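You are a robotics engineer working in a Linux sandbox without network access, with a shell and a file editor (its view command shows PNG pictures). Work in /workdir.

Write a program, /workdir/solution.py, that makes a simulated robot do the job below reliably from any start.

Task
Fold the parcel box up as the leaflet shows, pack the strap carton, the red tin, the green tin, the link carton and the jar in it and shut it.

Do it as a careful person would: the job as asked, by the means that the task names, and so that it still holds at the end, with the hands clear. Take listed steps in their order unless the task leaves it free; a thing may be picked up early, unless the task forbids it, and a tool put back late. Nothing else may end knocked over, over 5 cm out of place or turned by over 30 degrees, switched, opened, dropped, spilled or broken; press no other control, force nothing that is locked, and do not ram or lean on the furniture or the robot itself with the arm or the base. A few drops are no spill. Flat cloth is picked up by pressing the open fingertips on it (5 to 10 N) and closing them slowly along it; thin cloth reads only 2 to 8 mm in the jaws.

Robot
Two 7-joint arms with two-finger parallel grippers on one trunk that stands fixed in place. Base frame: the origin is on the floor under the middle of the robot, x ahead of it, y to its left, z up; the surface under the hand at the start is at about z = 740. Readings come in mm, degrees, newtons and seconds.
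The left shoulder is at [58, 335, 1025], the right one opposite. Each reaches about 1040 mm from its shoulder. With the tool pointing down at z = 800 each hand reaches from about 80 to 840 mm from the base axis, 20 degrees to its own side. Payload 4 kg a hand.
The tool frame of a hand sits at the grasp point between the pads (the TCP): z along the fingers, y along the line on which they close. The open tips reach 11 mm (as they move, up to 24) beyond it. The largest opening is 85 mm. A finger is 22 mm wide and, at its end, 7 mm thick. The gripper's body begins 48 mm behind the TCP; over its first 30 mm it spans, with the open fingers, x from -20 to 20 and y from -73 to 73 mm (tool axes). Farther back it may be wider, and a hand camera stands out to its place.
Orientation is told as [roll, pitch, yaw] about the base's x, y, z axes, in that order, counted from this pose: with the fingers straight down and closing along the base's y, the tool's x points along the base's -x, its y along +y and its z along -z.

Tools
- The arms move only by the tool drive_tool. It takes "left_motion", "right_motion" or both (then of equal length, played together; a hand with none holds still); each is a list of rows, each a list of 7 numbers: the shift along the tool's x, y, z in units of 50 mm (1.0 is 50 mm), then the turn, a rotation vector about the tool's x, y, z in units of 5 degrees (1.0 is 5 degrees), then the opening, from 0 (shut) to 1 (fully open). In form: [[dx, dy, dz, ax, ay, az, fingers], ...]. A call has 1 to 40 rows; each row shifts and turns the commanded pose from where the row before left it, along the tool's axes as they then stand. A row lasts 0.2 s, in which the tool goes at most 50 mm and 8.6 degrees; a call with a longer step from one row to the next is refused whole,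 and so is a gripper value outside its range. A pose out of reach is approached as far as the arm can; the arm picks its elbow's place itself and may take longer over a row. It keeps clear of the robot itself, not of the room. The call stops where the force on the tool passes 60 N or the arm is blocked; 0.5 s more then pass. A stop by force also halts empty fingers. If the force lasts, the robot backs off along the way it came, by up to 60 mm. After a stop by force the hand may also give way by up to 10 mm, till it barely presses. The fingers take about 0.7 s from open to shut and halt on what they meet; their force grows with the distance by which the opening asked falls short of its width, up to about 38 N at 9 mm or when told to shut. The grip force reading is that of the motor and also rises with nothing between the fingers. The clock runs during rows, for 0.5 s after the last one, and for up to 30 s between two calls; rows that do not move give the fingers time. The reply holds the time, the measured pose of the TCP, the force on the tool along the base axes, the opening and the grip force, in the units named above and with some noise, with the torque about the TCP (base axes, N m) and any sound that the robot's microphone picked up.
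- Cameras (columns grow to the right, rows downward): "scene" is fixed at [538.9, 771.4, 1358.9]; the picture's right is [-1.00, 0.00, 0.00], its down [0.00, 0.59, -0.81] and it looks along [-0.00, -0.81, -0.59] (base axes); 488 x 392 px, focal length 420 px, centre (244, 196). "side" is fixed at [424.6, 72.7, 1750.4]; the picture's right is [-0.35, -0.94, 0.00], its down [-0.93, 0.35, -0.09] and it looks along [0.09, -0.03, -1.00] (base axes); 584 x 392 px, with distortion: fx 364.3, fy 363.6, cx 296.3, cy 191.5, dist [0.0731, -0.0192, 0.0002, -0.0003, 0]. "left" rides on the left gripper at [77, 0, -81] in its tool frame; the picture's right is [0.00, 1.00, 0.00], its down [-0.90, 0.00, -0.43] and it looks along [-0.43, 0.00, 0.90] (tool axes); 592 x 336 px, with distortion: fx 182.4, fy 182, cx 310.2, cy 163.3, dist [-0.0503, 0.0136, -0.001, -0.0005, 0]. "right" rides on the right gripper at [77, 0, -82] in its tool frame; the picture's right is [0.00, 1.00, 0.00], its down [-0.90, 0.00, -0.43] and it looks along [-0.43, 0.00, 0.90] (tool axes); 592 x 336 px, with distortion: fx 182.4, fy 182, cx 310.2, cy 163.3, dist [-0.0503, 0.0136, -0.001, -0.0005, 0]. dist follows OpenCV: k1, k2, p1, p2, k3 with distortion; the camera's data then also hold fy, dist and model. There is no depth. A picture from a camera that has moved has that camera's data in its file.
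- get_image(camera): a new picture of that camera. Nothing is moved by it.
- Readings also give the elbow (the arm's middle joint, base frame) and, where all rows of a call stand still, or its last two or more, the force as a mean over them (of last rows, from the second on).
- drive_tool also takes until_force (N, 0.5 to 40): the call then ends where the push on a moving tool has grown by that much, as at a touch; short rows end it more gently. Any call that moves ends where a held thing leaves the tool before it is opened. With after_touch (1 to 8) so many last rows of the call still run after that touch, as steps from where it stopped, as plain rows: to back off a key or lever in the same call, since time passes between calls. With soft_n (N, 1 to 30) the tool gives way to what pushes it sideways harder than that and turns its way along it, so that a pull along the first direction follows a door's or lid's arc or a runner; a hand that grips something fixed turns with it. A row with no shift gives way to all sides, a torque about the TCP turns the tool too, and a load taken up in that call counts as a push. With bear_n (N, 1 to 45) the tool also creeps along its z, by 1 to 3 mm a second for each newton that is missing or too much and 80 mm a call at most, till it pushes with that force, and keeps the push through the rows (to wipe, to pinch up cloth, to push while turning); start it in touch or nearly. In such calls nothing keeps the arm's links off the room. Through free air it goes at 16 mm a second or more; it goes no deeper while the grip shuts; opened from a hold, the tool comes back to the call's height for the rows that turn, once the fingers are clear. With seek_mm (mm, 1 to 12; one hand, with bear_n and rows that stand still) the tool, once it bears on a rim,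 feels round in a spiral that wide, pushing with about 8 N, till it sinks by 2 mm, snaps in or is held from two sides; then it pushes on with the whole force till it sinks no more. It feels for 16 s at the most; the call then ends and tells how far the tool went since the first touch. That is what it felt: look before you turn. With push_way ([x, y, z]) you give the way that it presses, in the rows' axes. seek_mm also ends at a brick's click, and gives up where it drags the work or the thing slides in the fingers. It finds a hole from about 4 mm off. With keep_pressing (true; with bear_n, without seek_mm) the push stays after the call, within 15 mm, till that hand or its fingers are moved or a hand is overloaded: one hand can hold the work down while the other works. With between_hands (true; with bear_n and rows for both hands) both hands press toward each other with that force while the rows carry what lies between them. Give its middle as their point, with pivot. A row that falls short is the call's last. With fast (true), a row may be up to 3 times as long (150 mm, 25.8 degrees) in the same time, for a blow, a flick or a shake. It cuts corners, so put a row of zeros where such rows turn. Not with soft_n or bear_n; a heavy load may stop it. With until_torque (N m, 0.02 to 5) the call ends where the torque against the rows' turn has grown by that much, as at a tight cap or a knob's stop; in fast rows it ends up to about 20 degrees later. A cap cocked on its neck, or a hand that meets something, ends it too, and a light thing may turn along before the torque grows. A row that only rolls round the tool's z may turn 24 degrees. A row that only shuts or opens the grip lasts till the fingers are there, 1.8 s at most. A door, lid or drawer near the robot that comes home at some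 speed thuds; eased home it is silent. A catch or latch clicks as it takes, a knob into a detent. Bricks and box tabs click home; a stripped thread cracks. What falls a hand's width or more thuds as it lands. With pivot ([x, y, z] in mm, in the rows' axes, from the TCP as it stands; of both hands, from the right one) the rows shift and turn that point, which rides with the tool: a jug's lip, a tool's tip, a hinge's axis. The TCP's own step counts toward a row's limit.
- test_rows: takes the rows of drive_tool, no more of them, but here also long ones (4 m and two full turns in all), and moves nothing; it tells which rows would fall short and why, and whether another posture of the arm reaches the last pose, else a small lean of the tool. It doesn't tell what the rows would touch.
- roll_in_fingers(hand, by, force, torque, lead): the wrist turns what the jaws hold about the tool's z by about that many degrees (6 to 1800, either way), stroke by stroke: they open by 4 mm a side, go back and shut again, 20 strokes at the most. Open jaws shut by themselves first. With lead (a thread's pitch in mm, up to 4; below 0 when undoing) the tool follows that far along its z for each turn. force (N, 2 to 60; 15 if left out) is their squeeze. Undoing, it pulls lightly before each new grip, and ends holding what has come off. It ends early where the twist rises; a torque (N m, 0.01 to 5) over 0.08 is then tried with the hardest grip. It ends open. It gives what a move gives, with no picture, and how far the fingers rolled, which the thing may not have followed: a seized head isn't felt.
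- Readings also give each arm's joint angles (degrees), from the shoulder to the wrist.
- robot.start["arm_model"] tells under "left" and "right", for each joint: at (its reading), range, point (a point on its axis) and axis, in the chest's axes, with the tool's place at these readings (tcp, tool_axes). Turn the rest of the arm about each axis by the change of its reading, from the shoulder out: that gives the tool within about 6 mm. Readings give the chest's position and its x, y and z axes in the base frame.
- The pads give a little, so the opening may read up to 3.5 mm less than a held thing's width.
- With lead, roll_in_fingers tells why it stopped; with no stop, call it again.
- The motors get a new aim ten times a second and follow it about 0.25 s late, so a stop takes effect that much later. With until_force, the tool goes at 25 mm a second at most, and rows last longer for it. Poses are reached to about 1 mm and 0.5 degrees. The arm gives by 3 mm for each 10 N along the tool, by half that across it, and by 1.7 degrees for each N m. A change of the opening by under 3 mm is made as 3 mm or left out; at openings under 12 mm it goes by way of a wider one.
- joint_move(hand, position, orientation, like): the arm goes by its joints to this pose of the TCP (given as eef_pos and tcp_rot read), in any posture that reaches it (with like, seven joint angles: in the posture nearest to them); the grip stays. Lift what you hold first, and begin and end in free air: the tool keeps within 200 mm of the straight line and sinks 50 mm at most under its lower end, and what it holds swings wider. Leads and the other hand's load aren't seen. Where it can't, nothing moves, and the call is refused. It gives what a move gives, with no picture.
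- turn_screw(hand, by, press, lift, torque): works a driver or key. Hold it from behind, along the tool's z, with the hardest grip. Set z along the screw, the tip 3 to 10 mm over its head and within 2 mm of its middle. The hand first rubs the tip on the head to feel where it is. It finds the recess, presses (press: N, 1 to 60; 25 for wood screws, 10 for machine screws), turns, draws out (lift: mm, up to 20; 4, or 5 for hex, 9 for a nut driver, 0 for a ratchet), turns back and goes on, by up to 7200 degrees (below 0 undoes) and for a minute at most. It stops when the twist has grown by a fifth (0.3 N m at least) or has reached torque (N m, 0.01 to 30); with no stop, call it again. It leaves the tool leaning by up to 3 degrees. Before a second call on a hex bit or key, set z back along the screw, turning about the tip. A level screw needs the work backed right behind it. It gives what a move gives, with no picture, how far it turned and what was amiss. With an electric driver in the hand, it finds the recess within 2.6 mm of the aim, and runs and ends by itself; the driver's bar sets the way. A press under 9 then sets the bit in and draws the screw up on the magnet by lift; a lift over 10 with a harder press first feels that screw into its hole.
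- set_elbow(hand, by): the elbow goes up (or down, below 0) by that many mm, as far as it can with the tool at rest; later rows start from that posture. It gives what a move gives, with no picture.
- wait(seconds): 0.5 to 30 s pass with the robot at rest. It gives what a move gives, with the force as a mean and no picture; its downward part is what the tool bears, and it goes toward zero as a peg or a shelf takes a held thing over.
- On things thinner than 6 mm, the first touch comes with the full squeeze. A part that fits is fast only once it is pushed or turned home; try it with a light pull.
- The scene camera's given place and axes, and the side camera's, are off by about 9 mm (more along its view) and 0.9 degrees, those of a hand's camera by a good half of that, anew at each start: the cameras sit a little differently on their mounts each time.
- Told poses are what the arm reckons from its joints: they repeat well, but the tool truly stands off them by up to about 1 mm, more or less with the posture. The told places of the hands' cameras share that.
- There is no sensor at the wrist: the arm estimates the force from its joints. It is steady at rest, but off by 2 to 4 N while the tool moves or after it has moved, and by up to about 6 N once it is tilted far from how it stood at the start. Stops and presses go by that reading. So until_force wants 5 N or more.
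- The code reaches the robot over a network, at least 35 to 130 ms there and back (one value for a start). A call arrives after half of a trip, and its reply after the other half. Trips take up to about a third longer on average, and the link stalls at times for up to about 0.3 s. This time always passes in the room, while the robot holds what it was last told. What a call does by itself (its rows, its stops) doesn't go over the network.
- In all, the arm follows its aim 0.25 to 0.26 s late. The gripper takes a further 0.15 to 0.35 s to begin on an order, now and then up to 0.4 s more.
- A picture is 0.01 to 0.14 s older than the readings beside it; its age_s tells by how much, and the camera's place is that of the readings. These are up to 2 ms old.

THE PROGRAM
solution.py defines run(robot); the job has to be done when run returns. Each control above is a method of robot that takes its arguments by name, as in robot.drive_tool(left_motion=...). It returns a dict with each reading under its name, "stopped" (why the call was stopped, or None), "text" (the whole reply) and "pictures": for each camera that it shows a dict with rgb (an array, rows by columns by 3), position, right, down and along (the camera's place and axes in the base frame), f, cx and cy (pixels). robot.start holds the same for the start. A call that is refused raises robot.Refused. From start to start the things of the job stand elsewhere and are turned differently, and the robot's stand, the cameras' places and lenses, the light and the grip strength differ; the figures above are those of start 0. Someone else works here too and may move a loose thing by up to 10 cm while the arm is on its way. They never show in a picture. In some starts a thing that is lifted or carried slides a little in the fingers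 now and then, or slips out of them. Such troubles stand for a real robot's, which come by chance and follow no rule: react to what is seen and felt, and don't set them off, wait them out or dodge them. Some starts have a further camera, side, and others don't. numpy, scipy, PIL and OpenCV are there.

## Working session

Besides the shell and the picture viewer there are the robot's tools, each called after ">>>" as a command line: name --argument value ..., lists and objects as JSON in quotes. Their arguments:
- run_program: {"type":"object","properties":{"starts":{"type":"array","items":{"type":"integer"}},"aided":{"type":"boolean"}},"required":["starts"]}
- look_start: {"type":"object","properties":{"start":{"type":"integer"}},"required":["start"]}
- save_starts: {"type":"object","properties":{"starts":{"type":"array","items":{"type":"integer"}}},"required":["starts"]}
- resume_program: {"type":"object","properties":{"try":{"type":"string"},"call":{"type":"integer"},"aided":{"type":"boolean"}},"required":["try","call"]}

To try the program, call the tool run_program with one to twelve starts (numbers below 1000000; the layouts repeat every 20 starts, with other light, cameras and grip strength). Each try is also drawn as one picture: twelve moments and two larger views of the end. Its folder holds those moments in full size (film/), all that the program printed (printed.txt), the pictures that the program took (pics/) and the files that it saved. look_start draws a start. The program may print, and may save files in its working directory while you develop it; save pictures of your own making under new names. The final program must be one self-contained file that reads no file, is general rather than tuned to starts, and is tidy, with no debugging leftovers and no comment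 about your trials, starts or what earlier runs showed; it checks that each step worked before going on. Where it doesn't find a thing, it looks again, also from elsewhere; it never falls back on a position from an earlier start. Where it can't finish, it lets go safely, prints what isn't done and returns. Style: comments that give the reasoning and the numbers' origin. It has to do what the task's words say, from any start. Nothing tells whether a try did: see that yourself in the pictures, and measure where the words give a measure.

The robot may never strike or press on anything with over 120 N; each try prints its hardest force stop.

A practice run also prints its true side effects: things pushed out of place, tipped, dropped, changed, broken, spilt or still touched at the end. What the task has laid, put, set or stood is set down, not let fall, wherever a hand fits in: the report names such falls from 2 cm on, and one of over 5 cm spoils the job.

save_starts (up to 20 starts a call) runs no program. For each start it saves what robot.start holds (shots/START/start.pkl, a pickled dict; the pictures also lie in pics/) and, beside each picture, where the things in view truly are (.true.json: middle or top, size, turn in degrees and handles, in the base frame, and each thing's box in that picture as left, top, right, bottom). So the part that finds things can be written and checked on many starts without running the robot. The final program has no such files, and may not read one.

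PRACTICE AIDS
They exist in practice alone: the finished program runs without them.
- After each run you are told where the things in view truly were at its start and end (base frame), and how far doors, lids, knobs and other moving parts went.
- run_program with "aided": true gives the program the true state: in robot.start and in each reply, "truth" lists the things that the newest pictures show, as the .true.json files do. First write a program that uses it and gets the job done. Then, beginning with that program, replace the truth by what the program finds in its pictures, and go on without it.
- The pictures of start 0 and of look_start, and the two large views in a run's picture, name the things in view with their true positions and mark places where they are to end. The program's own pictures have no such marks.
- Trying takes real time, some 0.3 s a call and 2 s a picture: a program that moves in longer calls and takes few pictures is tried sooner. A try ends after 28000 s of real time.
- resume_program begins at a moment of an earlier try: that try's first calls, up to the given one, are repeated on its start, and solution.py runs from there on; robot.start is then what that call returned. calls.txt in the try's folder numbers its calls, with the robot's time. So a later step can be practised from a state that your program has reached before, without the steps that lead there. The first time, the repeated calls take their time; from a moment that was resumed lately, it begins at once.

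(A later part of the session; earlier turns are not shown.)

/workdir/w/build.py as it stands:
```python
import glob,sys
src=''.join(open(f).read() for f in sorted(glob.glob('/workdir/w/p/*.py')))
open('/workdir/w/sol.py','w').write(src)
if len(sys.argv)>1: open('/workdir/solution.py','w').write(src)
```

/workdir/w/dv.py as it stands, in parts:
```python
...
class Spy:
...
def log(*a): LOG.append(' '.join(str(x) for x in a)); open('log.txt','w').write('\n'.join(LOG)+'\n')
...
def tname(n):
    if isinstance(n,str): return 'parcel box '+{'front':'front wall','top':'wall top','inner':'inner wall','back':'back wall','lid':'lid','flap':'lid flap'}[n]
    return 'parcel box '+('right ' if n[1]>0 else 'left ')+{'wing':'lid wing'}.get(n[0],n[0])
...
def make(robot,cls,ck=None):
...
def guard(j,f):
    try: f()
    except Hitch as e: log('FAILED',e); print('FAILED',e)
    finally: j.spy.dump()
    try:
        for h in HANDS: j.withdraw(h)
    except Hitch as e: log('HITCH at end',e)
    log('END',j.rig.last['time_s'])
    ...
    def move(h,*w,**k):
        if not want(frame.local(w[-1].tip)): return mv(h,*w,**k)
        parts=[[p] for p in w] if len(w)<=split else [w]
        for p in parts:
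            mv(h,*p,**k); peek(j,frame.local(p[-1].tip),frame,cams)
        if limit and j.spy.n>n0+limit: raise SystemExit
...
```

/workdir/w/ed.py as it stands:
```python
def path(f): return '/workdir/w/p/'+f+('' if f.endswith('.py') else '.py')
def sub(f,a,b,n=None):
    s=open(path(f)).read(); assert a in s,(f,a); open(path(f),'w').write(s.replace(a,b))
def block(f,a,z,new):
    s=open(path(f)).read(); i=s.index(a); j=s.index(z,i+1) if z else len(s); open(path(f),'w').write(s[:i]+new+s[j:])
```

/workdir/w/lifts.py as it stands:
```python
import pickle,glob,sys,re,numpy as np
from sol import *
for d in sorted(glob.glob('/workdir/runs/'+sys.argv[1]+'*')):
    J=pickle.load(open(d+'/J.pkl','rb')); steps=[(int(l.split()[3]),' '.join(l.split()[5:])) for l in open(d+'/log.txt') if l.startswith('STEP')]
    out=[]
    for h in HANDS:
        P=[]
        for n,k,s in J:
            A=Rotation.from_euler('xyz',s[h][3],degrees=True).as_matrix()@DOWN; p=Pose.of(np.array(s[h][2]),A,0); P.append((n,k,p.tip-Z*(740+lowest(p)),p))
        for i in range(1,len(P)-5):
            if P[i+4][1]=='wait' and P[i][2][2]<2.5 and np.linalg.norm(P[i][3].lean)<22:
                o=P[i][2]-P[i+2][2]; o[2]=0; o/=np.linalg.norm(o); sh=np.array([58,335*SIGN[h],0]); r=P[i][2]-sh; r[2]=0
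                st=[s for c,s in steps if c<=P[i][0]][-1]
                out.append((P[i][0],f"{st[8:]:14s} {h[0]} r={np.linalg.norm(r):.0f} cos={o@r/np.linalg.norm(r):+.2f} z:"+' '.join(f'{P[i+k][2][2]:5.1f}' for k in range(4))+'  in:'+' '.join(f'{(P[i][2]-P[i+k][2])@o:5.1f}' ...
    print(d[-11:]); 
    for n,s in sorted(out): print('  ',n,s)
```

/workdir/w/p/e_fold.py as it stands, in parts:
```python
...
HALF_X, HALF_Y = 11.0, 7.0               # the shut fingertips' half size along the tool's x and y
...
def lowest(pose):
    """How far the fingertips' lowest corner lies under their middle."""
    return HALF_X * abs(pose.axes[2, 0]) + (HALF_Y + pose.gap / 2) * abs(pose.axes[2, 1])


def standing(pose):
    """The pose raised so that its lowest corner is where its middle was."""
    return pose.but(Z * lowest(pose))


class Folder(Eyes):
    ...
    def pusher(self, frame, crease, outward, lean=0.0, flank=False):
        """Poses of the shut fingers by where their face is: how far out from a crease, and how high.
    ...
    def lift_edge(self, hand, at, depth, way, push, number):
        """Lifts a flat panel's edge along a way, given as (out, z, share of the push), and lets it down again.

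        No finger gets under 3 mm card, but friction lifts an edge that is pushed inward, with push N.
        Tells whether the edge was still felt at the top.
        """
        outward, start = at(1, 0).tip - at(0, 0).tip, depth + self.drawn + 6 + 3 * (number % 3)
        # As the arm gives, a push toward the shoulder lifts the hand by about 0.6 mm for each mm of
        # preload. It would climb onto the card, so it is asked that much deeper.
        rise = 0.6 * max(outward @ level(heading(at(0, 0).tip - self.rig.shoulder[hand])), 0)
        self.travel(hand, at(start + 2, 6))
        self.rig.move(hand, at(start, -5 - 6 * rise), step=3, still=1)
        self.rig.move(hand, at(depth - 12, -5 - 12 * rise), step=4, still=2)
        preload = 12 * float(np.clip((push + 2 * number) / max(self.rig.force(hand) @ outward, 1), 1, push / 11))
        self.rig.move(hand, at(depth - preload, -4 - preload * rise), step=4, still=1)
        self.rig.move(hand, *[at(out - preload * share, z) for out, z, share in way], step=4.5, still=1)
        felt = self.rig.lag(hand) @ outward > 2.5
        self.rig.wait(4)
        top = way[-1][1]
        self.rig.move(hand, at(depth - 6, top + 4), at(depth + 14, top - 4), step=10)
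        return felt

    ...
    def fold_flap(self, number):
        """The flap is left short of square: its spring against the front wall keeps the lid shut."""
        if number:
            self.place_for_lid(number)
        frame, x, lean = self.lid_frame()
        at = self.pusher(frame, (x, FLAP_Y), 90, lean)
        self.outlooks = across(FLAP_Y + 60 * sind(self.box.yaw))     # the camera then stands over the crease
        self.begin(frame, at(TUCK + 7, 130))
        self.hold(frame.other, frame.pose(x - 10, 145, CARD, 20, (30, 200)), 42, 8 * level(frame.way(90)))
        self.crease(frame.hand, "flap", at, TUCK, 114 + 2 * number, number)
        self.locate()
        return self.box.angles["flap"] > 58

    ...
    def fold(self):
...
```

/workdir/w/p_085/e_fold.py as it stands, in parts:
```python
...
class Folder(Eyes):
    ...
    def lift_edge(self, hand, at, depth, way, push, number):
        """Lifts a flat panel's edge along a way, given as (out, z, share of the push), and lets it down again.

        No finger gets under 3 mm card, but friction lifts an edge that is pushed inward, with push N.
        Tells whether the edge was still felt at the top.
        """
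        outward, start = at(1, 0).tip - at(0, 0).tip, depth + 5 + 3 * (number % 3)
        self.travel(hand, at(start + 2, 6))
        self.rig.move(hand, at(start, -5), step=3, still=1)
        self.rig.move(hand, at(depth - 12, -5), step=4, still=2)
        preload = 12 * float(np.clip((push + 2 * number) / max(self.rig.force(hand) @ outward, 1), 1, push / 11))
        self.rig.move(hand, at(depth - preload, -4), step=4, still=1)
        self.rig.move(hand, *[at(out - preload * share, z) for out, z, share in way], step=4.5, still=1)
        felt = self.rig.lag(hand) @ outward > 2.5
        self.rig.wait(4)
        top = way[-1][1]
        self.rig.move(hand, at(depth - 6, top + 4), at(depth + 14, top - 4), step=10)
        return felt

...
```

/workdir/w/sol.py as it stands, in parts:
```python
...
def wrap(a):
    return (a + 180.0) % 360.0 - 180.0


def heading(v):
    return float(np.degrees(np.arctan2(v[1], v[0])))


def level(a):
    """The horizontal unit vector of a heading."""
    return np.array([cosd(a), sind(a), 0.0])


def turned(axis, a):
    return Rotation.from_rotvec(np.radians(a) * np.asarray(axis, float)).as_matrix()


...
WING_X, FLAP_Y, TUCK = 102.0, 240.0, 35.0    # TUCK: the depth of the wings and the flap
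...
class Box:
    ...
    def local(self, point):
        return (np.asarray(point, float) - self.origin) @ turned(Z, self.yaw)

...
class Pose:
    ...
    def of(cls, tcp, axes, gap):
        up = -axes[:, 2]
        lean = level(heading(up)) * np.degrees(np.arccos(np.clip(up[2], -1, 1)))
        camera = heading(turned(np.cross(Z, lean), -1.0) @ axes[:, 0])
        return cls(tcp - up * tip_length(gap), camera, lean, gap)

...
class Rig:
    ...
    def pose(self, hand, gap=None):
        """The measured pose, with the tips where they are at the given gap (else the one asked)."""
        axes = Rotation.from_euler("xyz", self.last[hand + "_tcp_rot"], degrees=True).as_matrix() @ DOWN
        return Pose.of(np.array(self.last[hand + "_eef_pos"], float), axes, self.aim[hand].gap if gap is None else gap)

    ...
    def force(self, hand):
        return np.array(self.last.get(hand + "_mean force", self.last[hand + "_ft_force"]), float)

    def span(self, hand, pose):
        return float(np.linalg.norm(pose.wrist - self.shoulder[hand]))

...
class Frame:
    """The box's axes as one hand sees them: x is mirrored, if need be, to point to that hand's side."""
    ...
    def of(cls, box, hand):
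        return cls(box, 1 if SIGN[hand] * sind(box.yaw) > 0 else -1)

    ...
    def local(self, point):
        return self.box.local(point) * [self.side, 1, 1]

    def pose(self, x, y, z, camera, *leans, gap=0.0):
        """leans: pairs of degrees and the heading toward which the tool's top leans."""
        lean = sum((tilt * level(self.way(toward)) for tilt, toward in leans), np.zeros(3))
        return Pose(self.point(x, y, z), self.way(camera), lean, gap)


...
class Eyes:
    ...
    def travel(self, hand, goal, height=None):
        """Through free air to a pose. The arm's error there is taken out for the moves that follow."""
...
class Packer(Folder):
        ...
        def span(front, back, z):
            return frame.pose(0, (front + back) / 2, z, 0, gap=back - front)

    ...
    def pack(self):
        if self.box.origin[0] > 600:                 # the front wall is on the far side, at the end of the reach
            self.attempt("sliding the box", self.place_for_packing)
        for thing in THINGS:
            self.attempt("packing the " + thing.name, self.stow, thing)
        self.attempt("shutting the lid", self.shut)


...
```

```bash
cd /workdir/w; ls /workdir/runs | tail -12; cat /workdir/runs/106*/log.txt | cut -c1-200; python3 lifts.py 102 | grep -v "side\|wing"; cat /workdir/solution.py
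```

```text
102_start52
102_start53
102_start54
102_start55
102_start56
102_start57
102_start58
102_start59
103_start58
104_start59
105_start58
106_start58
STEP 10 call 286 t=738 folding the flap []
47 [55.  49.6  0.1] [-1.3  2.8  3.5] [ 2.  -1.4  0. ] 0.0 (0.2, array([  5.2, 263.1,   2. ]))
45 [55.  48.3  0.1] [-1.   3.2  3. ] [ 2.1 -1.5  0. ] 0.0 (0.2, array([  5.2, 263.1,   2. ]))
43 [55.2 46.1  0.1] [-0.1  3.7  3.1] [ 2.  -1.5  0. ] 0.0 (0.2, array([  5.2, 263.1,   2. ]))
41 [54.8 44.3  0. ] [-0.7  3.7  3.3] [ 2.  -1.5  0. ] 0.0 (0.2, array([  5.2, 263.1,   2. ]))
39 [55.  42.3  0.1] [-0.4  4.1  3.8] [ 2.  -1.5  0. ] 0.0 (0.2, array([  5.2, 263.1,   2. ]))
37 [54.8 40.1  0.1] [0.1 3.9 3.2] [ 2.  -1.5  0. ] 0.0 (0.2, array([  5.2, 263.1,   2. ]))
35 [54.7 39.4  0.2] [0.3 3.8 3.5] [ 2.1 -1.6  0. ] 0.0 (-0.0, array([  5.2, 263.1,   1. ]))
33 [54.6 36.9  2. ] [-0.5  3.1  3.7] [ 2.1 -1.6  0. ] 0.0 (-0.1, array([  5.2, 263.1,   1. ]))
31 [55.  35.7  2.1] [-1.1  3.8  4.1] [ 2.1 -1.7  0. ] 0.0 (-0.1, array([  5.2, 263.1,   1. ]))
29 [55.  33.8  2.5] [-1.6  3.7  5.3] [ 2.1 -1.8  0. ] 0.0 (-0.1, array([  5.2, 263.1,   1. ]))
47 [54.7 51.   0. ] [ 1.  -0.7 12.9] [ 2.  -1.7  0. ] 0.0 (0.1, array([  5.2, 263.1,   1. ]))
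45 [54.8 50.9  0. ] [ 0.8  1.4 11.9] [ 2.  -1.9  0. ] 0.0 (0.1, array([  5.2, 264.1,   1. ]))
43 [55.1 49.8  0.2] [ 0.2  4.1 10.6] [ 2.1 -2.1  0. ] 0.0 (0.1, array([  5.2, 264.1,   1. ]))
41 [55.  47.7  0. ] [ 0.5  5.2 11.3] [ 2.  -2.1  0. ] 0.0 (0.1, array([  5.2, 264.1,   1. ]))
39 [54.9 45.6  0. ] [-0.3  5.1 11.5] [ 2.  -2.1  0. ] 0.0 (0.1, array([  5.2, 264.1,   1. ]))
37 [55.1 44.1  0.1] [-0.6  5.4 10.9] [ 2.  -2.1  0. ] 0.0 (0.1, array([  5.2, 264.1,   1. ]))
35 [54.9 41.8  0.1] [-0.6  5.6 10.7] [ 2.  -2.1  0. ] 0.0 (0.1, array([  5.2, 264.1,   1. ]))
33 [54.8 39.9  0. ] [-0.7  5.6 11.1] [ 2.1 -2.   0. ] 0.0 (-0.0, array([  5.2, 264.1,   1. ]))
31 [54.9 38.   0.2] [-1.4  6.1 11.1] [ 2.1 -2.   0. ] 0.0 (-0.1, array([  5.2, 264.1,   1. ]))
29 [55.1 37.1  1.1] [-0.4  5.4 12.5] [ 2.2 -2.2  0. ] 0.0 (-0.1, array([  5.2, 264.1,   1. ]))
27 [54.8 35.1  2.2] [-0.7  7.2 13.5] [ 2.1 -2.4  0. ] 0.0 (-0.1, array([  5.2, 264.1,   1. ]))
25 [55.  33.   2.5] [-0.6  7.1 13.5] [ 2.1 -2.3  0. ] 0.0 (-0.1, array([  5.2, 264.1,   1. ]))
102_start52
   173 the front []   r r=404 cos=-0.68 z: -0.2  -0.1  -0.1  41.2  in: 16.5  16.6  39.5
   291 the flap []    r r=714 cos=+0.93 z: -0.1   2.3   4.7  29.7  in: 12.6  13.4  28.2
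102_start53
   171 the front []   l r=387 cos=-0.63 z: -0.4  -0.2  -0.2  41.5  in: 16.6  16.7  39.7
   291 the flap []    l r=712 cos=+0.94 z: -0.7   2.0   2.2  29.2  in: 12.0  12.1  27.4
102_start54
   175 the front []   l r=393 cos=-0.57 z: -0.2  -0.3  -0.3  42.5  in: 17.5  17.6  40.0
   295 the flap []    l r=710 cos=+0.90 z: -0.6   1.6   2.6  29.0  in: 12.6  13.0  27.5
102_start55
   177 the front []   l r=385 cos=-0.59 z: -0.2  -0.5  -0.5  42.0  in: 17.6  17.7  40.5
   298 the flap []    l r=710 cos=+0.92 z: -0.3   2.4   4.2  29.8  in: 12.6  12.9  28.7
102_start56
   175 the front []   r r=306 cos=-0.63 z: -0.7  -0.7  -0.7  40.9  in: 16.9  17.1  40.1
   292 the flap []    r r=695 cos=+0.95 z: -1.5   2.3   3.1  28.4  in: 12.4  12.4  28.1
102_start57
   163 the front []   l r=364 cos=-0.63 z: -0.1  -0.2  -0.2  41.4  in: 16.0  16.0  39.5
   287 the flap []    r r=710 cos=+0.94 z: -0.6   1.4   1.9  29.1  in: 12.1  12.1  27.2
102_start58
   176 the front []   r r=388 cos=-0.61 z: -0.2  -0.1  -0.1  41.2  in: 17.3  17.3  39.1
   295 the flap []    r r=716 cos=+0.93 z: -0.5   2.2   2.1  23.7  in: 22.6  37.0  41.4
   331 the flap []    r r=724 cos=+0.94 z: -0.3   2.1   2.2  24.1  in: 26.2  40.5  44.7
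   367 the flap []    r r=735 cos=+0.97 z: -0.4   1.8   3.3  28.4  in: 19.7  21.6  35.8
102_start59
   167 the front []   r r=351 cos=-0.74 z: -0.1  -0.2  -0.2  40.8  in: 17.9  18.1  40.0
   323 the flap []    r r=712 cos=+0.96 z: -0.1   1.7   3.3  29.5  in: 12.0  12.3  27.3
import sys; sys.path.insert(0,'/workdir/w')
from dv import *
import dv
def run(robot):
    j=make(robot,Packer,'/workdir/runs/102_start58/ck10.pkl')
    def le(hand,at,depth,way,push,number):
        fr=Frame.of(j.box,hand)
        for dz in (-5,-10):
          j.travel(hand, at(51, 6))
          j.rig.move(hand, at(49,dz), step=3, still=1)
          for out in range(47,20,-2):
            j.rig.move(hand, at(out,dz), step=3, still=2)
            T={t['name']:t for t in j.spy.get_image(camera='scene')['truth']}
            p=j.rig.pose(hand); f=T.get(tname('flap'))
            log(out,fr.local(p.tip)-[0,247,0],j.rig.force(hand)@turned(Z,j.box.yaw),p.lean@turned(Z,j.box.yaw),j.rig.gap(hand),f and (f['now'],j.box.local(f['centre'])))
            if fr.local(p.tip)[1]-247<34: break
          j.rig.move(hand, at(out,20), step=5)
        raise SystemExit
    j.lift_edge=le
    try: guard(j,lambda:(j.fold(),j.pack()))
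    except SystemExit: pass
```

```bash
cd /workdir/w; python3 - <<'F'
from ed import *
sub('p/e_fold.py','''        # As the arm gives, a push toward the shoulder lifts the hand by about 0.6 mm for each mm of
        # preload. It would climb onto the card, so it is asked that much deeper.
        rise = 0.6 * max(outward @ level(heading(at(0, 0).tip - self.rig.shoulder[hand])), 0)
''','')
sub('p/e_fold.py','at(start, -5 - 6 * rise)','at(start, -5)')
sub('p/e_fold.py','at(depth - 12, -5 - 12 * rise)','at(depth - 12, -5)')
sub('p/e_fold.py','at(depth - preload, -4 - preload * rise)','at(depth - preload, -4)')
F
python3 build.py; cat > /workdir/solution.py <<'F'
import sys; sys.path.insert(0,'/workdir/w')
from dv import *
import dv
def run(robot):
    j=make(robot,Packer,'/workdir/runs/102_start58/ck10.pkl')
    def le(hand,at0,depth,way,push,number):
        fr=Frame.of(j.box,hand)
        for x,side,inw,flank in ((55,0,1,0),(55,2,-1.5,0),(55,2,1,1),(25,0,1,0),(55,-2,1,0)):
          def at(out,z): return standing(fr.pose(x,FLAP_Y+out+(HALF_X if flank else HALF_Y),z,90 if flank else 0,(inw,270),(side,0)))
          log('CONFIG',x,side,inw,flank,'span',j.rig.span(hand,at(51,0)))
          j.travel(hand, at(51, 6))
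          j.rig.move(hand, at(49,-7), step=3, still=1)
          for out in range(39,20,-2):
            j.rig.move(hand, at(out,-7), step=3, still=2)
            T={t['name']:t for t in j.spy.get_image(camera='scene')['truth']}
            p=j.rig.pose(hand); f=T.get(tname('flap')); b=T.get('parcel box'); o=fr.local(p.tip)-[0,240+(HALF_X if flank else HALF_Y),lowest(p)]
            log(out,o,j.rig.force(hand)@turned(Z,j.box.yaw),p.lean@turned(Z,j.box.yaw),round(wrap(p.camera-at(0,0).camera),1),f and (f['now'],j.box.local(f['centre'])),b and round(wrap(b['yaw']-j.box.yaw),1))
            if o[1]<32: break
          j.rig.move(hand, at(50,-3 if o[1]>32 else 10),at(50,20), step=5)
        raise SystemExit
    j.lift_edge=le
    try: guard(j,lambda:(j.fold(),j.pack()))
    except SystemExit: pass
F
```

```text
Traceback (most recent call last):
  File "<stdin>", line 2, in <module>
  File "/workdir/w/ed.py", line 3, in sub
    s=open(path(f)).read(); assert a in s,(f,a); open(path(f),'w').write(s.replace(a,b))
      ~~~~^^^^^^^^^
FileNotFoundError: [Errno 2] No such file or directory: '/workdir/w/p/p/e_fold.py'
```

>>> resume_program --try "102_start58" --call 286 --aided true

```text
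start 58: the program ran to its end; ended at 877 s after 123 calls; force stops 0; side effects: post lid is still touched; picture: runs/107_start58/film.png
truly, at the start (base frame, mm): parcel box middle [413.0, 12.0, 741.0], turned -94.0 degrees; strap carton middle [520.0, 236.0, 749.0], turned 150.0 degrees; parcel box inside top [415.0, 12.0, 743.0], turned -94.0 degrees; red tin middle [411.0, 252.0, 752.0], turned 150.0 degrees; green tin middle [400.0, -180.0, 752.0], turned -93.0 degrees; link carton middle [390.0, -287.0, 749.0], turned -56.0 degrees; jar middle [548.0, -195.0, 754.0], turned 113.0 degrees; parcel box left back ear middle [513.0, 132.0, 741.0], turned to 0.0 degrees (shut 90.0, open 0.0); parcel box left side middle [423.0, 140.0, 741.0], turned to 0.0 degrees (shut 90.0, open 0.0); parcel box right back ear middle [493.0, -123.0, 741.0], turned to 0.0 degrees (shut 90.0, open 0.0); parcel box left lid wing middle [601.0, 116.0, 741.0], turned to 0.0 degrees (shut 90.0, open 0.0); parcel box right lid wing middle [583.0, -120.0, 741.0], turned to 0.0 degrees (shut 90.0, open 0.0); parcel box right side middle [404.0, -116.0, 741.0], turned to 0.0 degrees (shut 90.0, open 0.0); parcel box left front ear middle [331.0, 147.0, 741.0], turned to -0.0 degrees (shut 90.0, open 0.0); parcel box back wall middle [504.0, 5.0, 741.0], turned to -0.0 degrees (shut 90.0, open 0.0); parcel box lid middle [589.0, -2.0, 741.0], turned to -0.0 degrees (shut 90.0, open 0.0)
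truly, at the end (base frame, mm): parcel box middle [422.0, -15.0, 742.0], turned -89.0 degrees; strap carton middle [520.0, 236.0, 749.0], turned 150.0 degrees; parcel box inside top [424.0, -15.0, 743.0], turned -89.0 degrees; red tin middle [411.0, 252.0, 752.0], turned 150.0 degrees; green tin middle [400.0, -180.0, 752.0], turned -93.0 degrees; link carton middle [390.0, -287.0, 749.0], turned -56.0 degrees; jar middle [548.0, -195.0, 754.0], turned 113.0 degrees; parcel box lid middle [599.0, -11.0, 741.0], turned to 0.2 degrees (shut 90.0, open 0.0); parcel box back wall middle [513.0, -13.0, 741.0], turned to -0.2 degrees (shut 90.0, open 0.0); parcel box lid flap middle [680.0, -9.0, 742.0], turned to 0.3 degrees (shut 90.0, open 0.0); parcel box right lid wing middle [604.0, -111.0, 757.0], turned to 94.4 degrees (shut 90.0, open 0.0); parcel box right back ear middle [492.0, -96.0, 763.0], turned to 84.4 degrees (shut 90.0, open 0.0); parcel box left back ear middle [488.0, 69.0, 763.0], turned to 84.5 degrees (shut 90.0, open 0.0); parcel box left lid wing middle [599.0, 90.0, 757.0], turned to 92.8 degrees (shut 90.0, open 0.0); parcel box right side middle [425.0, -121.0, 763.0], turned to 89.6 degrees (shut 90.0, open 0.0); parcel box left side middle [420.0, 92.0, 763.0], turned to 90.0 degrees (shut 90.0, open 0.0)
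truly, parts that move: parcel box left back ear turns from 90 (shut) to 0 (open) degrees: 0 at the start, 0 to 84.6 on the way, 84.5 at the end; parcel box left side turns from 90 (shut) to 0 (open) degrees: 0 at the start, 0 to 90.1 on the way, 90 at the end; parcel box right back ear turns from 90 (shut) to 0 (open) degrees: 0 at the start, 0 to 84.5 on the way, 84.4 at the end; parcel box left lid wing turns from 90 (shut) to 0 (open) degrees: 0 at the start, 0 to 93 on the way, 92.8 at the end; parcel box right lid wing turns from 90 (shut) to 0 (open) degrees: 0 at the start, 0 to 94.5 on the way, 94.4 at the end; parcel box right side turns from 90 (shut) to 0 (open) degrees: 0 at the start, 0 to 89.8 on the way, 89.6 at the end; parcel box left front ear turns from 90 (shut) to 0 (open) degrees: -0 at the start, -0 to -0 on the way, -0 at the end; parcel box back wall turns from 90 (shut) to 0 (open) degrees: -0 at the start, -0.2 to -0 on the way, -0.2 at the end
```

```bash
cat $(ls -d /workdir/runs/[01]* | tail -1)/log.txt | cut -c1-200
```

```text
STEP 10 call 286 t=738 folding the flap []
CONFIG 55 0 1 0 span 712.4627906356379
39 [55.3 44.6 -0.4] [-0.2  5.1  6.5] [-0.  -1.8  0. ] -0.1 (0.2, array([  4.1, 262.2,   2. ])) -0.5
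37 [55.4 42.7 -0.6] [-0.3  4.8  5.9] [-0.  -1.8  0. ] -0.1 (0.2, array([  5.1, 262.1,   2. ])) -0.5
35 [55.4 40.6 -0.4] [-0.9  5.3  6.4] [-0.  -1.8  0. ] -0.1 (0.2, array([  5.1, 262.1,   2. ])) -0.5
33 [55.4 38.6 -0.6] [-0.7  4.8  6.2] [-0.  -1.8  0. ] -0.1 (0.2, array([  5.1, 262.1,   2. ])) -0.5
31 [55.3 38.2 -0.7] [-1.3  7.6  5.4] [ 0.1 -2.1  0. ] -0.1 (0.2, array([  5.1, 262.1,   2. ])) -0.5
29 [55.2 37.6 -0.6] [-2.1 11.   4. ] [ 0.1 -2.3  0. ] -0.1 (0.3, array([  5.1, 262.1,   2. ])) -0.5
27 [55.2 37.2 -0.6] [-2.7 13.8  3.1] [ 0.1 -2.6  0. ] -0.1 (0.3, array([  5.1, 262.1,   2. ])) -0.5
25 [55.6 36.7 -0.4] [-2.8 17.   2.2] [ 0.1 -2.9  0. ] -0.1 (0.3, array([  5.1, 262.1,   2. ])) -0.5
23 [55.7 36.3 -0.5] [-3.6 20.7  1.2] [ 0.1 -3.1  0. ] -0.2 (0.3, array([  5.1, 262.1,   2. ])) -0.5
21 [55.7 35.9 -0.4] [-3.6 23.2  0.1] [ 0.2 -3.3  0. ] -0.2 (0.4, array([  5.1, 262.1,   2. ])) -0.5
CONFIG 55 2 -1.5 0 span 722.1303462404896
39 [55.  43.6 -0.3] [0.7 3.2 8.4] [1.8 0.7 0. ] -0.2 (0.4, array([  5.2, 263.1,   2. ])) -0.5
37 [54.7 42.7 -0.3] [1.1 3.4 8.6] [1.8 0.6 0. ] -0.2 (0.4, array([  5.2, 263.1,   2. ])) -0.5
35 [54.6 40.5 -0.5] [0.9 3.4 8.4] [1.8 0.6 0. ] -0.2 (0.4, array([  5.2, 263.1,   2. ])) -0.5
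33 [54.5 37.9 -0.5] [0.2 3.4 8.5] [1.8 0.7 0. ] -0.2 (-0.0, array([  5.2, 263.1,   1. ])) -0.5
31 [54.6 36.3  1. ] [0.  2.3 9.1] [2.  0.7 0. ] -0.2 (-0.1, array([  5.2, 263.1,   1. ])) -0.5
29 [54.5 35.   1.5] [0.3 3.9 9.1] [1.9 0.6 0. ] -0.2 (-0.1, array([  5.2, 263.1,   1. ])) -0.5
27 [54.3 33.3  1.9] [0.5 4.2 9.9] [1.8 0.5 0. ] -0.2 (-0.1, array([  5.2, 263.1,   1. ])) -0.5
25 [54.6 31.7  2. ] [0.3 4.3 9.7] [1.9 0.5 0. ] -0.1 (-0.1, array([  5.2, 263.1,   1. ])) -0.5
CONFIG 55 2 1 1 span 712.2059579282073
39 [54.6 42.5 -0.6] [-1.   3.4  5.4] [ 2.1 -1.5  0. ] -0.1 (0.1, array([  5.2, 263.1,   1. ])) -0.5
37 [54.4 40.4 -0.6] [-1.2  3.5  5.1] [ 2.2 -1.5  0. ] -0.2 (0.0, array([  5.2, 263.1,   1. ])) -0.5
35 [54.5 40.4 -0.6] [-2.6  6.6  4.2] [ 2.2 -1.8  0. ] -0.2 (0.1, array([  5.2, 263.1,   1. ])) -0.5
33 [54.4 40.3 -0.6] [-2.7 10.3  4. ] [ 2.3 -2.1  0. ] -0.2 (0.1, array([  5.2, 263.1,   1. ])) -0.5
31 [54.4 40.3 -0.6] [-2.9 13.2  3.2] [ 2.3 -2.4  0. ] -0.3 (0.1, array([  5.2, 263.1,   1. ])) -0.5
29 [54.5 40.3 -0.5] [-3.4 15.6  2.1] [ 2.3 -2.6  0. ] -0.3 (0.2, array([  5.2, 263.1,   2. ])) -0.5
27 [54.8 40.3 -0.2] [-4.4 20.8  0.3] [ 2.4 -3.1  0. ] -0.3 (0.2, array([  5.2, 263.1,   2. ])) -0.5
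25 [55.3 39.9 -0.2] [-4.2 22.1 -0.2] [ 2.4 -3.3  0. ] -0.3 (0.3, array([  6.2, 263.1,   2. ])) -0.5
23 [56.5 38.5 -0.2] [-3.2 24.5 -1.2] [ 2.4 -3.4  0. ] -0.4 (0.6, array([  7.1, 262. ,   2. ])) -1.5
21 [57.4 37.9  0.1] [-3.  25.8 -1.7] [ 2.3 -3.6  0. ] -0.4 (1.1, array([  8.1, 262. ,   2. ])) -1.5
CONFIG 25 0 1 0 span 723.5854083503588
39 [25.3 43.2 -0.4] [2.  4.1 7.1] [-0.  -1.6  0. ] -0.0 (0.1, array([  8.1, 262. ,   1. ])) -1.5
37 [25.2 41.5 -0.5] [1.8 4.  7. ] [-0.  -1.5  0. ] -0.1 (0.1, array([  8.1, 262. ,   1. ])) -1.5
35 [25.  39.4 -0.6] [1.2 4.1 7. ] [-0.  -1.5  0. ] -0.1 (0.1, array([  8.1, 262. ,   1. ])) -1.5
33 [25.  38.2 -0.4] [0.6 5.4 6.8] [ 0.1 -1.7  0. ] -0.1 (0.1, array([  8.1, 262. ,   1. ])) -1.5
31 [24.9 37.7 -0.6] [-0.4  8.8  6.3] [ 0.1 -1.9  0. ] -0.1 (0.1, array([  8.1, 262. ,   1. ])) -1.5
29 [25.  37.3 -0.7] [-0.5 12.2  5.1] [ 0.1 -2.2  0. ] -0.1 (0.1, array([  8.1, 262. ,   2. ])) -1.5
27 [24.9 37.  -0.6] [-0.9 14.9  4. ] [ 0.2 -2.4  0. ] -0.1 (0.2, array([  8.1, 262. ,   2. ])) -1.5
25 [24.9 36.4 -0.4] [-1.1 17.9  3. ] [ 0.2 -2.6  0. ] -0.1 (0.2, array([  8.1, 262. ,   2. ])) -1.5
23 [25.  36.1 -0.6] [-2.3 21.2  1.9] [ 0.2 -2.9  0. ] -0.2 (0.3, array([  8.1, 262. ,   2. ])) -1.5
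21 [25.1 35.8 -0.6] [-2.7 23.3  1.1] [ 0.3 -3.1  0. ] -0.2 (0.3, array([  8.1, 262. ,   2. ])) -1.5
CONFIG 55 -2 1 0 span 716.6639288948462
39 [54.9 42.9 -0.5] [0.3 3.9 6.3] [-1.7 -1.5  0. ] -0.2 (0.3, array([  8.1, 263. ,   2. ])) -1.5
37 [54.9 42.  -0.4] [0.5 4.1 6. ] [-1.8 -1.5  0. ] -0.2 (0.3, array([  8.1, 263. ,   2. ])) -1.5
35 [55.  39.2 -0.4] [0.2 4.6 6. ] [-1.8 -1.5  0. ] -0.2 (0.3, array([  8.1, 263. ,   2. ])) -1.5
33 [55.2 38.1 -0.4] [0.5 5.3 5.4] [-1.8 -1.5  0. ] -0.2 (0.1, array([  8.1, 263. ,   1. ])) -1.5
31 [54.9 37.5 -0.2] [-0.3  8.7  4.5] [-1.7 -1.8  0. ] -0.2 (0.1, array([  8.1, 263. ,   2. ])) -1.5
29 [55.  37.2 -0.3] [-1.1 11.2  4.7] [-1.7 -2.1  0. ] -0.2 (0.1, array([  8.1, 263. ,   1. ])) -1.5
27 [55.1 36.8 -0.4] [-1.9 14.3  4. ] [-1.7 -2.3  0. ] -0.2 (0.1, array([  8.1, 263. ,   2. ])) -1.5
25 [55.2 36.4 -0.4] [-1.9 16.9  2.9] [-1.7 -2.6  0. ] -0.2 (0.2, array([  8.1, 263. ,   2. ])) -1.5
23 [55.  35.9 -0.5] [-2.1 20.9  1.8] [-1.7 -2.9  0. ] -0.3 (0.2, array([  8.1, 263. ,   2. ])) -1.5
21 [55.1 35.5 -0.6] [-2.5 24.   0.7] [-1.7 -3.1  0. ] -0.2 (0.3, array([  8.1, 263. ,   2. ])) -1.5
```

```bash
cd /workdir/runs; for d in $(ls -d [01]*); do if [ -f $d/log.txt ]; then awk -v d=$d '/^STEP/{s=$0} (s ~ /packing/) && /left the tool|slipped|came down|missed|no longer/ {print d, "|", s, "|", substr($0,1,110); c=4; next} c>0 && /inbox|find|measure|FAILED/ {print "        ", substr($0,1,120); c--}' $d/log.txt; fi; done | head -150; echo; grep -l "packing the" */log.txt | wc -l
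```

```text
080_start20 | STEP 16 call 400 t=978 packing the jar [] |  HITCH the fingers missed it ['File "/workdir/w/sol.py", line 1404, in stow']
           inbox pic72 False off [149.3 278.9] 0 tilt 0
           find [ 732.3 -155.5] 0 err [-2.7 -1.5] 0 tilt 0 z 0
           measure pic85 [ 733.5 -155.5] 0 err [-1.5 -1.5] 0 tilt 0 z 0
           inbox pic87 True off [-0.7  0.6] 0 tilt 0
080_start23 | STEP 14 call 401 t=997 packing the red tin [] |  HITCH it is no longer where it was ['File "/workdir/w/sol.py", line 1404, in stow']
           inbox pic60 False off [191.4  95.2] 0 tilt 0
           find [418.5 140.6] 0 err [-1.5  1.6] 0 tilt 0 z 0
080_start23 | STEP 14 call 401 t=997 packing the red tin [] |  HITCH it is no longer where it was ['File "/workdir/w/sol.py", line 1404, in stow']
           inbox pic70 False off [191.2  95.1] 0 tilt 0
           find [422.1 139.6] 0 err [2.1 0.6] 0 tilt 0 z 0
080_start23 | STEP 14 call 401 t=997 packing the red tin [] |  HITCH it is no longer where it was ['File "/workdir/w/sol.py", line 1404, in stow']
           inbox pic80 False off [190.   95.9] 0 tilt 0
           find [417.2 140.7] 0 err [-2.8  1.7] 0 tilt 0 z 0
080_start23 | STEP 14 call 401 t=997 packing the red tin [] |  HITCH it is no longer where it was ['File "/workdir/w/sol.py", line 1404, in stow']
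           inbox pic90 False off [190.1  96. ] 0 tilt 0
           find [418.1 140.9] 0 err [-1.9  1.9] 0 tilt 0 z 0
           measure pic97 [419. 137.] 0 err [-1. -2.] 0 tilt 0 z 0
           inbox pic99 True off [ 1.8 -1.7] 0 tilt 0
080_start28 | STEP 15 call 360 t=886 packing the link carton [] |  HITCH the fingers missed it ['File "/workdir/w/sol.py", line 1404, in stow']
           inbox pic56 False off [137.2 275. ] -66 tilt 0
           find [ 670.3 -181.1] 114 err [ 1.3 -3.1] -1 tilt 0 z 0
           measure pic63 [ 669.1 -178.4] 115 err [ 0.1 -0.4] -0 tilt 0 z 0
           inbox pic65 True off [-2.4  0.9] 1 tilt 0
085_start24 | STEP 12 call 313 t=816 packing the strap carton [] |  HITCH it came down on something ['File "/workdir/w/sol.py", line 1410, in set_down', 'File "/workdir/w/sol.py
           inbox pic50 False off [-56.9  92.8] 71 tilt 5
           inbox pic83 False off [-56.9  93.4] 71 tilt 5
           inbox pic116 False off [-56.7  92.8] 71 tilt 5
           inbox pic149 False off [-56.7  92.7] 71 tilt 5
085_start35 | STEP 12 call 338 t=851 packing the strap carton [] |  HITCH it is no longer where it was ['File "/workdir/w/sol.py", line 1439, in stow']
           inbox pic53 False off [-255.4  130.9] -71 tilt 0
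           find [528.8 295.1] 18 err [2.8 1.1] -1 tilt 0 z 0
           measure pic60 [527.3 294.7] 19 err [1.3 0.7] 0 tilt 0 z 0
           inbox pic62 True off [-0.  -1.1] 0 tilt 0
087_start40 | STEP 13 call 439 t=1103 packing the red tin [] |    TXT 450 stopped in row 6 (left hand): the held thing left the tool; the commanded pose is now the measured 
087_start40 | STEP 13 call 439 t=1103 packing the red tin [] |  HITCH stopped in row 6 (left hand): the held thing left the tool; the commanded pose is now the measured one 
           inbox pic62 False off [-210.6  -19.4] 0 tilt 0
           find [456.  273.1] 0 err [1.  1.1] 0 tilt 0 z 0
           measure pic69 [453.5 272.1] 0 err [-1.5  0.1] 0 tilt 0 z 0
           inbox pic71 True off [-0.3  2.1] 0 tilt 0
087_start42 | STEP 15 call 401 t=970 packing the link carton [] |    TXT 411 stopped in row 5 (right hand): the held thing left the tool; the commanded pose is now the measured
087_start42 | STEP 15 call 401 t=970 packing the link carton [] |  HITCH stopped in row 5 (right hand): the held thing left the tool; the commanded pose is now the measured one
           inbox pic56 False off [104.7  22.1] -54 tilt 0
           find [ 421.5 -149.4] 126 err [-1.5 -0.4] 0 tilt 0 z 0
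           measure pic63 [ 422.1 -148.7] 126 err [-0.9  0.3] 0 tilt 0 z 0
           inbox pic65 True off [-0.7  0.4] 0 tilt 0
087_start47 | STEP 15 call 407 t=990 packing the green tin [] |    TXT 416 stopped in row 4 (right hand): the held thing left the tool; the commanded pose is now the measured
087_start47 | STEP 15 call 407 t=990 packing the green tin [] |  HITCH stopped in row 4 (right hand): the held thing left the tool; the commanded pose is now the measured one
           inbox pic59 False off [-297.6  115.3] 0 tilt 0
           find [ 399.3 -241.2] 0 err [-0.7 -0.2] 0 tilt 0 z 0
           measure pic66 [ 398.6 -241.8] 0 err [-1.4 -0.8] 0 tilt 0 z 0
           inbox pic68 True off [ 0.6 -2.2] 0 tilt 0
102_start56 | STEP 14 call 386 t=928 packing the green tin [] |    TXT 397 stopped in row 9 (right hand): the held thing left the tool; the commanded pose is now the measured
102_start56 | STEP 14 call 386 t=928 packing the green tin [] |  HITCH stopped in row 9 (right hand): the held thing left the tool; the commanded pose is now the measured one
           inbox pic53 False off [32.1 -7.8] 0 tilt 51
           inbox pic86 False off [32.4 -7.5] 0 tilt 51
           inbox pic119 False off [32.4 -7.8] 0 tilt 51
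           inbox pic152 False off [32.5 -7.6] 0 tilt 51
102_start57 | STEP 12 call 331 t=845 packing the strap carton [] |  HITCH the fingers missed it ['File "/workdir/w/sol.py", line 1489, in stow']
           inbox pic45 False off [-259.9  -77.9] 47 tilt 0
           find [324.  291.3] 138 err [ 0.  -0.7] 1 tilt 0 z 0
           measure pic52 [323.2 291.7] 136 err [-0.8 -0.3] -1 tilt 0 z 0
           inbox pic54 True off [1.  0.4] 0 tilt 0

42
```

```bash
cd /workdir/w; cat ed.py; python3 - <<'F'
from ed import *
sub('e_fold.py','''        # As the arm gives, a push toward the shoulder lifts the hand by about 0.6 mm for each mm of
        # preload. It would climb onto the card, so it is asked that much deeper.
        rise = 0.6 * max(outward @ level(heading(at(0, 0).tip - self.rig.shoulder[hand])), 0)
''','')
sub('e_fold.py','at(start, -5 - 6 * rise)','at(start, -5)')
sub('e_fold.py','at(depth - 12, -5 - 12 * rise)','at(depth - 12, -5)')
sub('e_fold.py','at(depth - preload, -4 - preload * rise)','at(depth - preload, -4)')
sub('e_fold.py','at = self.pusher(frame, (x, FLAP_Y), 90, lean)','at = self.pusher(frame, (x, FLAP_Y), 90, lean, flank=True)')
F
./mk 102_start58 10 "flaptrace(j)"; sed -i 's/^    guard(j,lambda:\(.*\))$/    try: guard(j,lambda:\1)\n    except SystemExit: pass/' /workdir/solution.py; cat /workdir/solution.py
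```

```text
def path(f): return '/workdir/w/p/'+f+('' if f.endswith('.py') else '.py')
def sub(f,a,b,n=None):
    s=open(path(f)).read(); assert a in s,(f,a); open(path(f),'w').write(s.replace(a,b))
def block(f,a,z,new):
    s=open(path(f)).read(); i=s.index(a); j=s.index(z,i+1) if z else len(s); open(path(f),'w').write(s[:i]+new+s[j:])
STEP 10 call 286 t=738 folding the flap []
import sys; sys.path.insert(0,'/workdir/w')
from dv import *
import dv
def run(robot):
    j=make(robot,Packer,'/workdir/runs/102_start58/ck10.pkl')
    flaptrace(j)
    try: guard(j,lambda:(j.fold(),j.pack()))
    except SystemExit: pass
```

>>> resume_program --try "102_start58" --call 286 --aided true

```text
start 58: the program ran to its end; ended at 810 s after 72 calls; force stops 0; side effects: post lid is still touched; picture: runs/108_start58/film.png
truly, at the start (base frame, mm): parcel box middle [413.0, 12.0, 741.0], turned -94.0 degrees; strap carton middle [520.0, 236.0, 749.0], turned 150.0 degrees; parcel box inside top [415.0, 12.0, 743.0], turned -94.0 degrees; red tin middle [411.0, 252.0, 752.0], turned 150.0 degrees; green tin middle [400.0, -180.0, 752.0], turned -93.0 degrees; link carton middle [390.0, -287.0, 749.0], turned -56.0 degrees; jar middle [548.0, -195.0, 754.0], turned 113.0 degrees; parcel box left back ear middle [513.0, 132.0, 741.0], turned to 0.0 degrees (shut 90.0, open 0.0); parcel box left side middle [423.0, 140.0, 741.0], turned to 0.0 degrees (shut 90.0, open 0.0); parcel box right back ear middle [493.0, -123.0, 741.0], turned to 0.0 degrees (shut 90.0, open 0.0); parcel box left lid wing middle [601.0, 116.0, 741.0], turned to 0.0 degrees (shut 90.0, open 0.0); parcel box right lid wing middle [583.0, -120.0, 741.0], turned to 0.0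 degrees (shut 90.0, open 0.0); parcel box right side middle [404.0, -116.0, 741.0], turned to 0.0 degrees (shut 90.0, open 0.0); parcel box left front ear middle [331.0, 147.0, 741.0], turned to -0.0 degrees (shut 90.0, open 0.0); parcel box back wall middle [504.0, 5.0, 741.0], turned to -0.0 degrees (shut 90.0, open 0.0); parcel box lid middle [589.0, -2.0, 741.0], turned to -0.0 degrees (shut 90.0, open 0.0)
truly, at the end (base frame, mm): parcel box middle [423.0, -15.0, 742.0], turned -88.0 degrees; strap carton middle [520.0, 236.0, 749.0], turned 150.0 degrees; parcel box inside top [424.0, -15.0, 743.0], turned -88.0 degrees; red tin middle [411.0, 252.0, 752.0], turned 150.0 degrees; green tin middle [400.0, -180.0, 752.0], turned -93.0 degrees; link carton middle [390.0, -287.0, 749.0], turned -56.0 degrees; jar middle [548.0, -195.0, 754.0], turned 113.0 degrees; parcel box lid middle [599.0, -10.0, 741.0], turned to 0.2 degrees (shut 90.0, open 0.0); parcel box back wall middle [513.0, -13.0, 741.0], turned to -0.2 degrees (shut 90.0, open 0.0); parcel box lid flap middle [668.0, -9.0, 758.0], turned to 71.1 degrees (shut 90.0, open 0.0); parcel box right lid wing middle [604.0, -111.0, 757.0], turned to 94.4 degrees (shut 90.0, open 0.0); parcel box left back ear middle [488.0, 69.0, 763.0], turned to 84.5 degrees (shut 90.0, open 0.0); parcel box left lid wing middle [599.0, 91.0, 757.0], turned to 92.9 degrees (shut 90.0, open 0.0); parcel box right side middle [426.0, -122.0, 763.0], turned to 89.7 degrees (shut 90.0, open 0.0); parcel box left side middle [420.0, 91.0, 763.0], turned to 90.0 degrees (shut 90.0, open 0.0); parcel box inner wall middle [361.0, -17.0, 763.0], turned to 88.5 degrees (shut 90.0, open 0.0)
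truly, parts that move: parcel box left back ear turns from 90 (shut) to 0 (open) degrees: 0 at the start, 0 to 84.6 on the way, 84.5 at the end; parcel box left side turns from 90 (shut) to 0 (open) degrees: 0 at the start, 0 to 90.1 on the way, 90 at the end; parcel box right back ear turns from 90 (shut) to 0 (open) degrees: 0 at the start, 0 to 84.5 on the way, 84.4 at the end; parcel box left lid wing turns from 90 (shut) to 0 (open) degrees: 0 at the start, 0 to 93 on the way, 92.9 at the end; parcel box right lid wing turns from 90 (shut) to 0 (open) degrees: 0 at the start, 0 to 94.5 on the way, 94.4 at the end; parcel box right side turns from 90 (shut) to 0 (open) degrees: 0 at the start, 0 to 89.8 on the way, 89.7 at the end; parcel box left front ear turns from 90 (shut) to 0 (open) degrees: -0 at the start, -0 to -0 on the way, -0 at the end; parcel box back wall turns from 90 (shut) to 0 (open) degrees: -0 at the start, -0.2 to -0 on the way, -0.2 at the end
```

```bash
cat $(ls -d /workdir/runs/[01]* | tail -1)/log.txt | cut -c1-200
```

```text
STEP 10 call 286 t=738 folding the flap []
  [ 60.1 278.9 130.4] n295 l[ 48.9 150.9   7.8] F[ -7.4 -16.   38. ] r[ 59.9 279.1 129.6] F[-0.4 -0.1 -0.6] | [2.8 6.  2. ] -0.5 t0
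  [ 61.1 285.1 110. ] n297 l[ 49.  150.9   7.8] F[ -7.  -15.7  37.6] r[ 60.8 285.  110.2] F[-0.2 -0.1 -2.1] | [2.8 6.  2. ] -0.5 t0
  [ 55. 302.  40.] n299 l[ 49.  151.    7.8] F[ -7.  -15.6  37.6] r[ 54.8 301.3  40.5] F[ 0.1  0.4 -0.3] | [2.8 6.  2. ] -0.5 t0
  [ 55.  302.    6.4] n301 l[ 49.  151.1   7.8] F[ -7.  -15.5  37.7] r[ 53.9 301.9   6.8] F[-0.9 -1.5  0.6] | [2.8 6.  2. ] -0.5 t0
  [ 55.  300.   -4.6] n303 l[ 49.  151.1   7.9] F[ -6.9 -15.3  37.5] r[ 54.8 300.6  -0.1] F[-0.8 -1.2  6. ] | [2.8 6.  2. ] -0.5 t0
  [ 55.  274.   -4.6] n305 l[ 49.8 149.7   7.6] F[ -6.9 -16.2  39.4] r[ 56.5 289.8   3.4] F[-2.  25.3 -0.7] | [2.7 5.  2. ] -0.5 t0
  [ 55.  274.   -3.6] n307 l[ 49.7 149.7   7.6] F[ -6.8 -16.2  39.4] r[ 56.6 289.6   4.3] F[-1.5 24.  -0.7] | [2.7 5.  2. ] -0.5 t0
  [ 55.  274.3   4. ] n309 l[ 49.8 149.7   7.6] F[ -6.8 -16.1  39.3] r[ 56.4 288.2  10.6] F[-1.7 21.  -0.8] | [2.7 5.  2. ] -0.5 t0
  [ 55.  274.5   6.6] n311 l[ 49.8 149.7   7.6] F[ -6.8 -16.   39.2] r[ 56.5 287.2  13.8] F[-0.7 17.6  0.2] | [2.7 5.  2. ] -0.5 t0
  [ 55.  274.4   8.6] n313 l[ 49.8 149.7   7.6] F[ -6.8 -16.2  39.2] r[ 56.7 286.8  15.1] F[ 0.2 16.7  0.7] | [2.7 5.  2. ] -0.5 t0
  [ 55.  274.2  10.5] n315 l[ 49.8 149.6   7.6] F[ -6.6 -16.   39. ] r[ 56.7 285.4  17.3] F[-0.3 15.3  0.3] | [2.7 5.  2. ] -0.5 t0
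  [ 55.  273.9  12.3] n317 l[ 49.8 149.6   7.6] F[ -6.7 -16.1  39. ] r[ 56.5 284.6  18.7] F[ 0.1 13.3  0.4] | [2.7 5.  2. ] -1.5 t0
  [ 55.  273.4  14.1] n319 l[ 49.9 149.6   7.6] F[ -6.6 -16.   39. ] r[ 56.5 283.5  20.6] F[ 0.1 12.   1.2] | [2.7 5.  2. ] -1.5 t0
  [ 55.  272.7  15.9] n321 l[ 50.  149.7   7.7] F[ -6.6 -16.   39. ] r[ 56.6 282.5  22.4] F[-0.3 11.3  2. ] | [2.7 5.  2. ] -1.5 t0
  [ 55.  271.9  17.6] n323 l[ 50.  149.7   7.7] F[ -6.5 -15.8  39. ] r[ 56.5 280.2  24.5] F[-0.6  9.7  2.8] | [2.7 5.  2. ] -1.5 t0
  [ 55.  270.9  19.2] n325 l[ 50.  149.7   7.7] F[ -6.5 -15.8  38.8] r[ 56.5 279.6  25.6] F[-0.3  8.5  3.3] | [2.7 5.  2. ] -1.5 t0
  [ 55.  269.8  20.7] n327 l[ 50.  149.7   7.7] F[ -6.5 -15.8  38.7] r[ 56.3 277.5  27.6] F[0.1 6.3 3.4] | [2.7 5.  2. ] -1.5 t0
  [ 55.  268.6  22.2] n329 l[ 50.  149.7   7.7] F[ -6.5 -15.7  38.9] r[ 56.4 276.1  28.8] F[1.3 6.7 3.3] | [2.7 5.  2. ] -0.5 t0
  [ 55.  267.2  23.5] n331 l[ 50.  149.7   7.7] F[ -6.5 -15.7  38.8] r[ 56.1 273.9  30.2] F[1.2 5.7 5.3] | [2.7 5.  2. ] -0.5 t0
  [ 55.  280.   27.5] n334 l[ 50.1 149.9   7.7] F[ -6.3 -15.4  38.5] r[ 53.6 280.   28.9] F[-1.4 -2.   1.2] | [2.7 5.  2. ] -0.5 t0
  [ 55.  300.   19.5] n336 l[ 50.1 149.9   7.7] F[ -6.1 -15.2  38.4] r[ 53.1 300.1  20.7] F[-3.  -2.5  0.7] | [2.7 5.  2. ] -0.5 t0
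  [ 55.  294.    5.4] n338 l[ 50.1 150.    7.7] F[ -6.2 -15.2  38.6] r[ 53.  294.4   6.7] F[-1.9 -0.9  1.3] | [2.7 5.  2. ] -0.5 t0
  [ 55.  284.    6.4] n340 l[ 50.2 150.1   7.7] F[ -6.1 -15.1  38.4] r[ 53.6 285.3   8.6] F[ 0.8  0.7 -1.2] | [2.7 5.  2. ] -0.5 t0
  [ 55.  275.8  14.3] n342 l[ 50.2 150.1   7.7] F[ -6.1 -15.1  38.5] r[ 53.6 278.5  16.9] F[ 0.3  3.1 -1.4] | [2.7 5.  2. ] -0.5 t0
  [ 55.  263.6  20.8] n344 l[ 50.2 150.1   7.7] F[ -5.9 -15.1  38.3] r[ 53.3 266.8  23.6] F[-1.4  5.1  0. ] | [2.7 5.  2. ] -0.5 t0
  [ 55.  249.5  27.1] n346 l[ 50.2 150.2   7.7] F[ -6.  -15.2  38.3] r[ 53.5 252.3  28. ] F[ 0.2  4.2 -3.2] | [2.7 5.  2. ] -0.5 t0
  [ 55.  247.4  26.9] n348 l[ 50.2 150.2   7.7] F[ -6.  -15.   38.5] r[ 53.4 250.7  28.7] F[ 0.3  4.6 -3. ] | [2.7 5.  2. ] -0.5 t0
  [ 55.  245.3  26.5] n350 l[ 50.3 150.2   7.7] F[ -5.9 -14.9  38.3] r[ 53.7 248.6  28.5] F[ 0.5  4.7 -2.2] | [2.7 5.  2. ] -0.5 t0
  [ 55.  243.3  26. ] n352 l[ 50.3 150.2   8. ] F[ -5.9 -15.   38.4] r[ 53.5 246.6  27.7] F[-0.1  5.1 -1.1] | [2.7 5.  2. ] -0.5 t0
  [ 55.  241.3  25.2] n354 l[ 50.3 150.2   8. ] F[ -5.9 -14.9  38.3] r[ 53.3 244.5  27.3] F[ 0.3  4.5 -0.4] | [2.7 5.  2. ] -0.5 t0
  [ 55.  239.4  24.3] n356 l[ 50.3 150.2   8. ] F[ -5.9 -14.9  38.3] r[ 53.5 242.2  26.6] F[0.5 4.3 0. ] | [2.8 6.  2. ] -0.5 t0
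```

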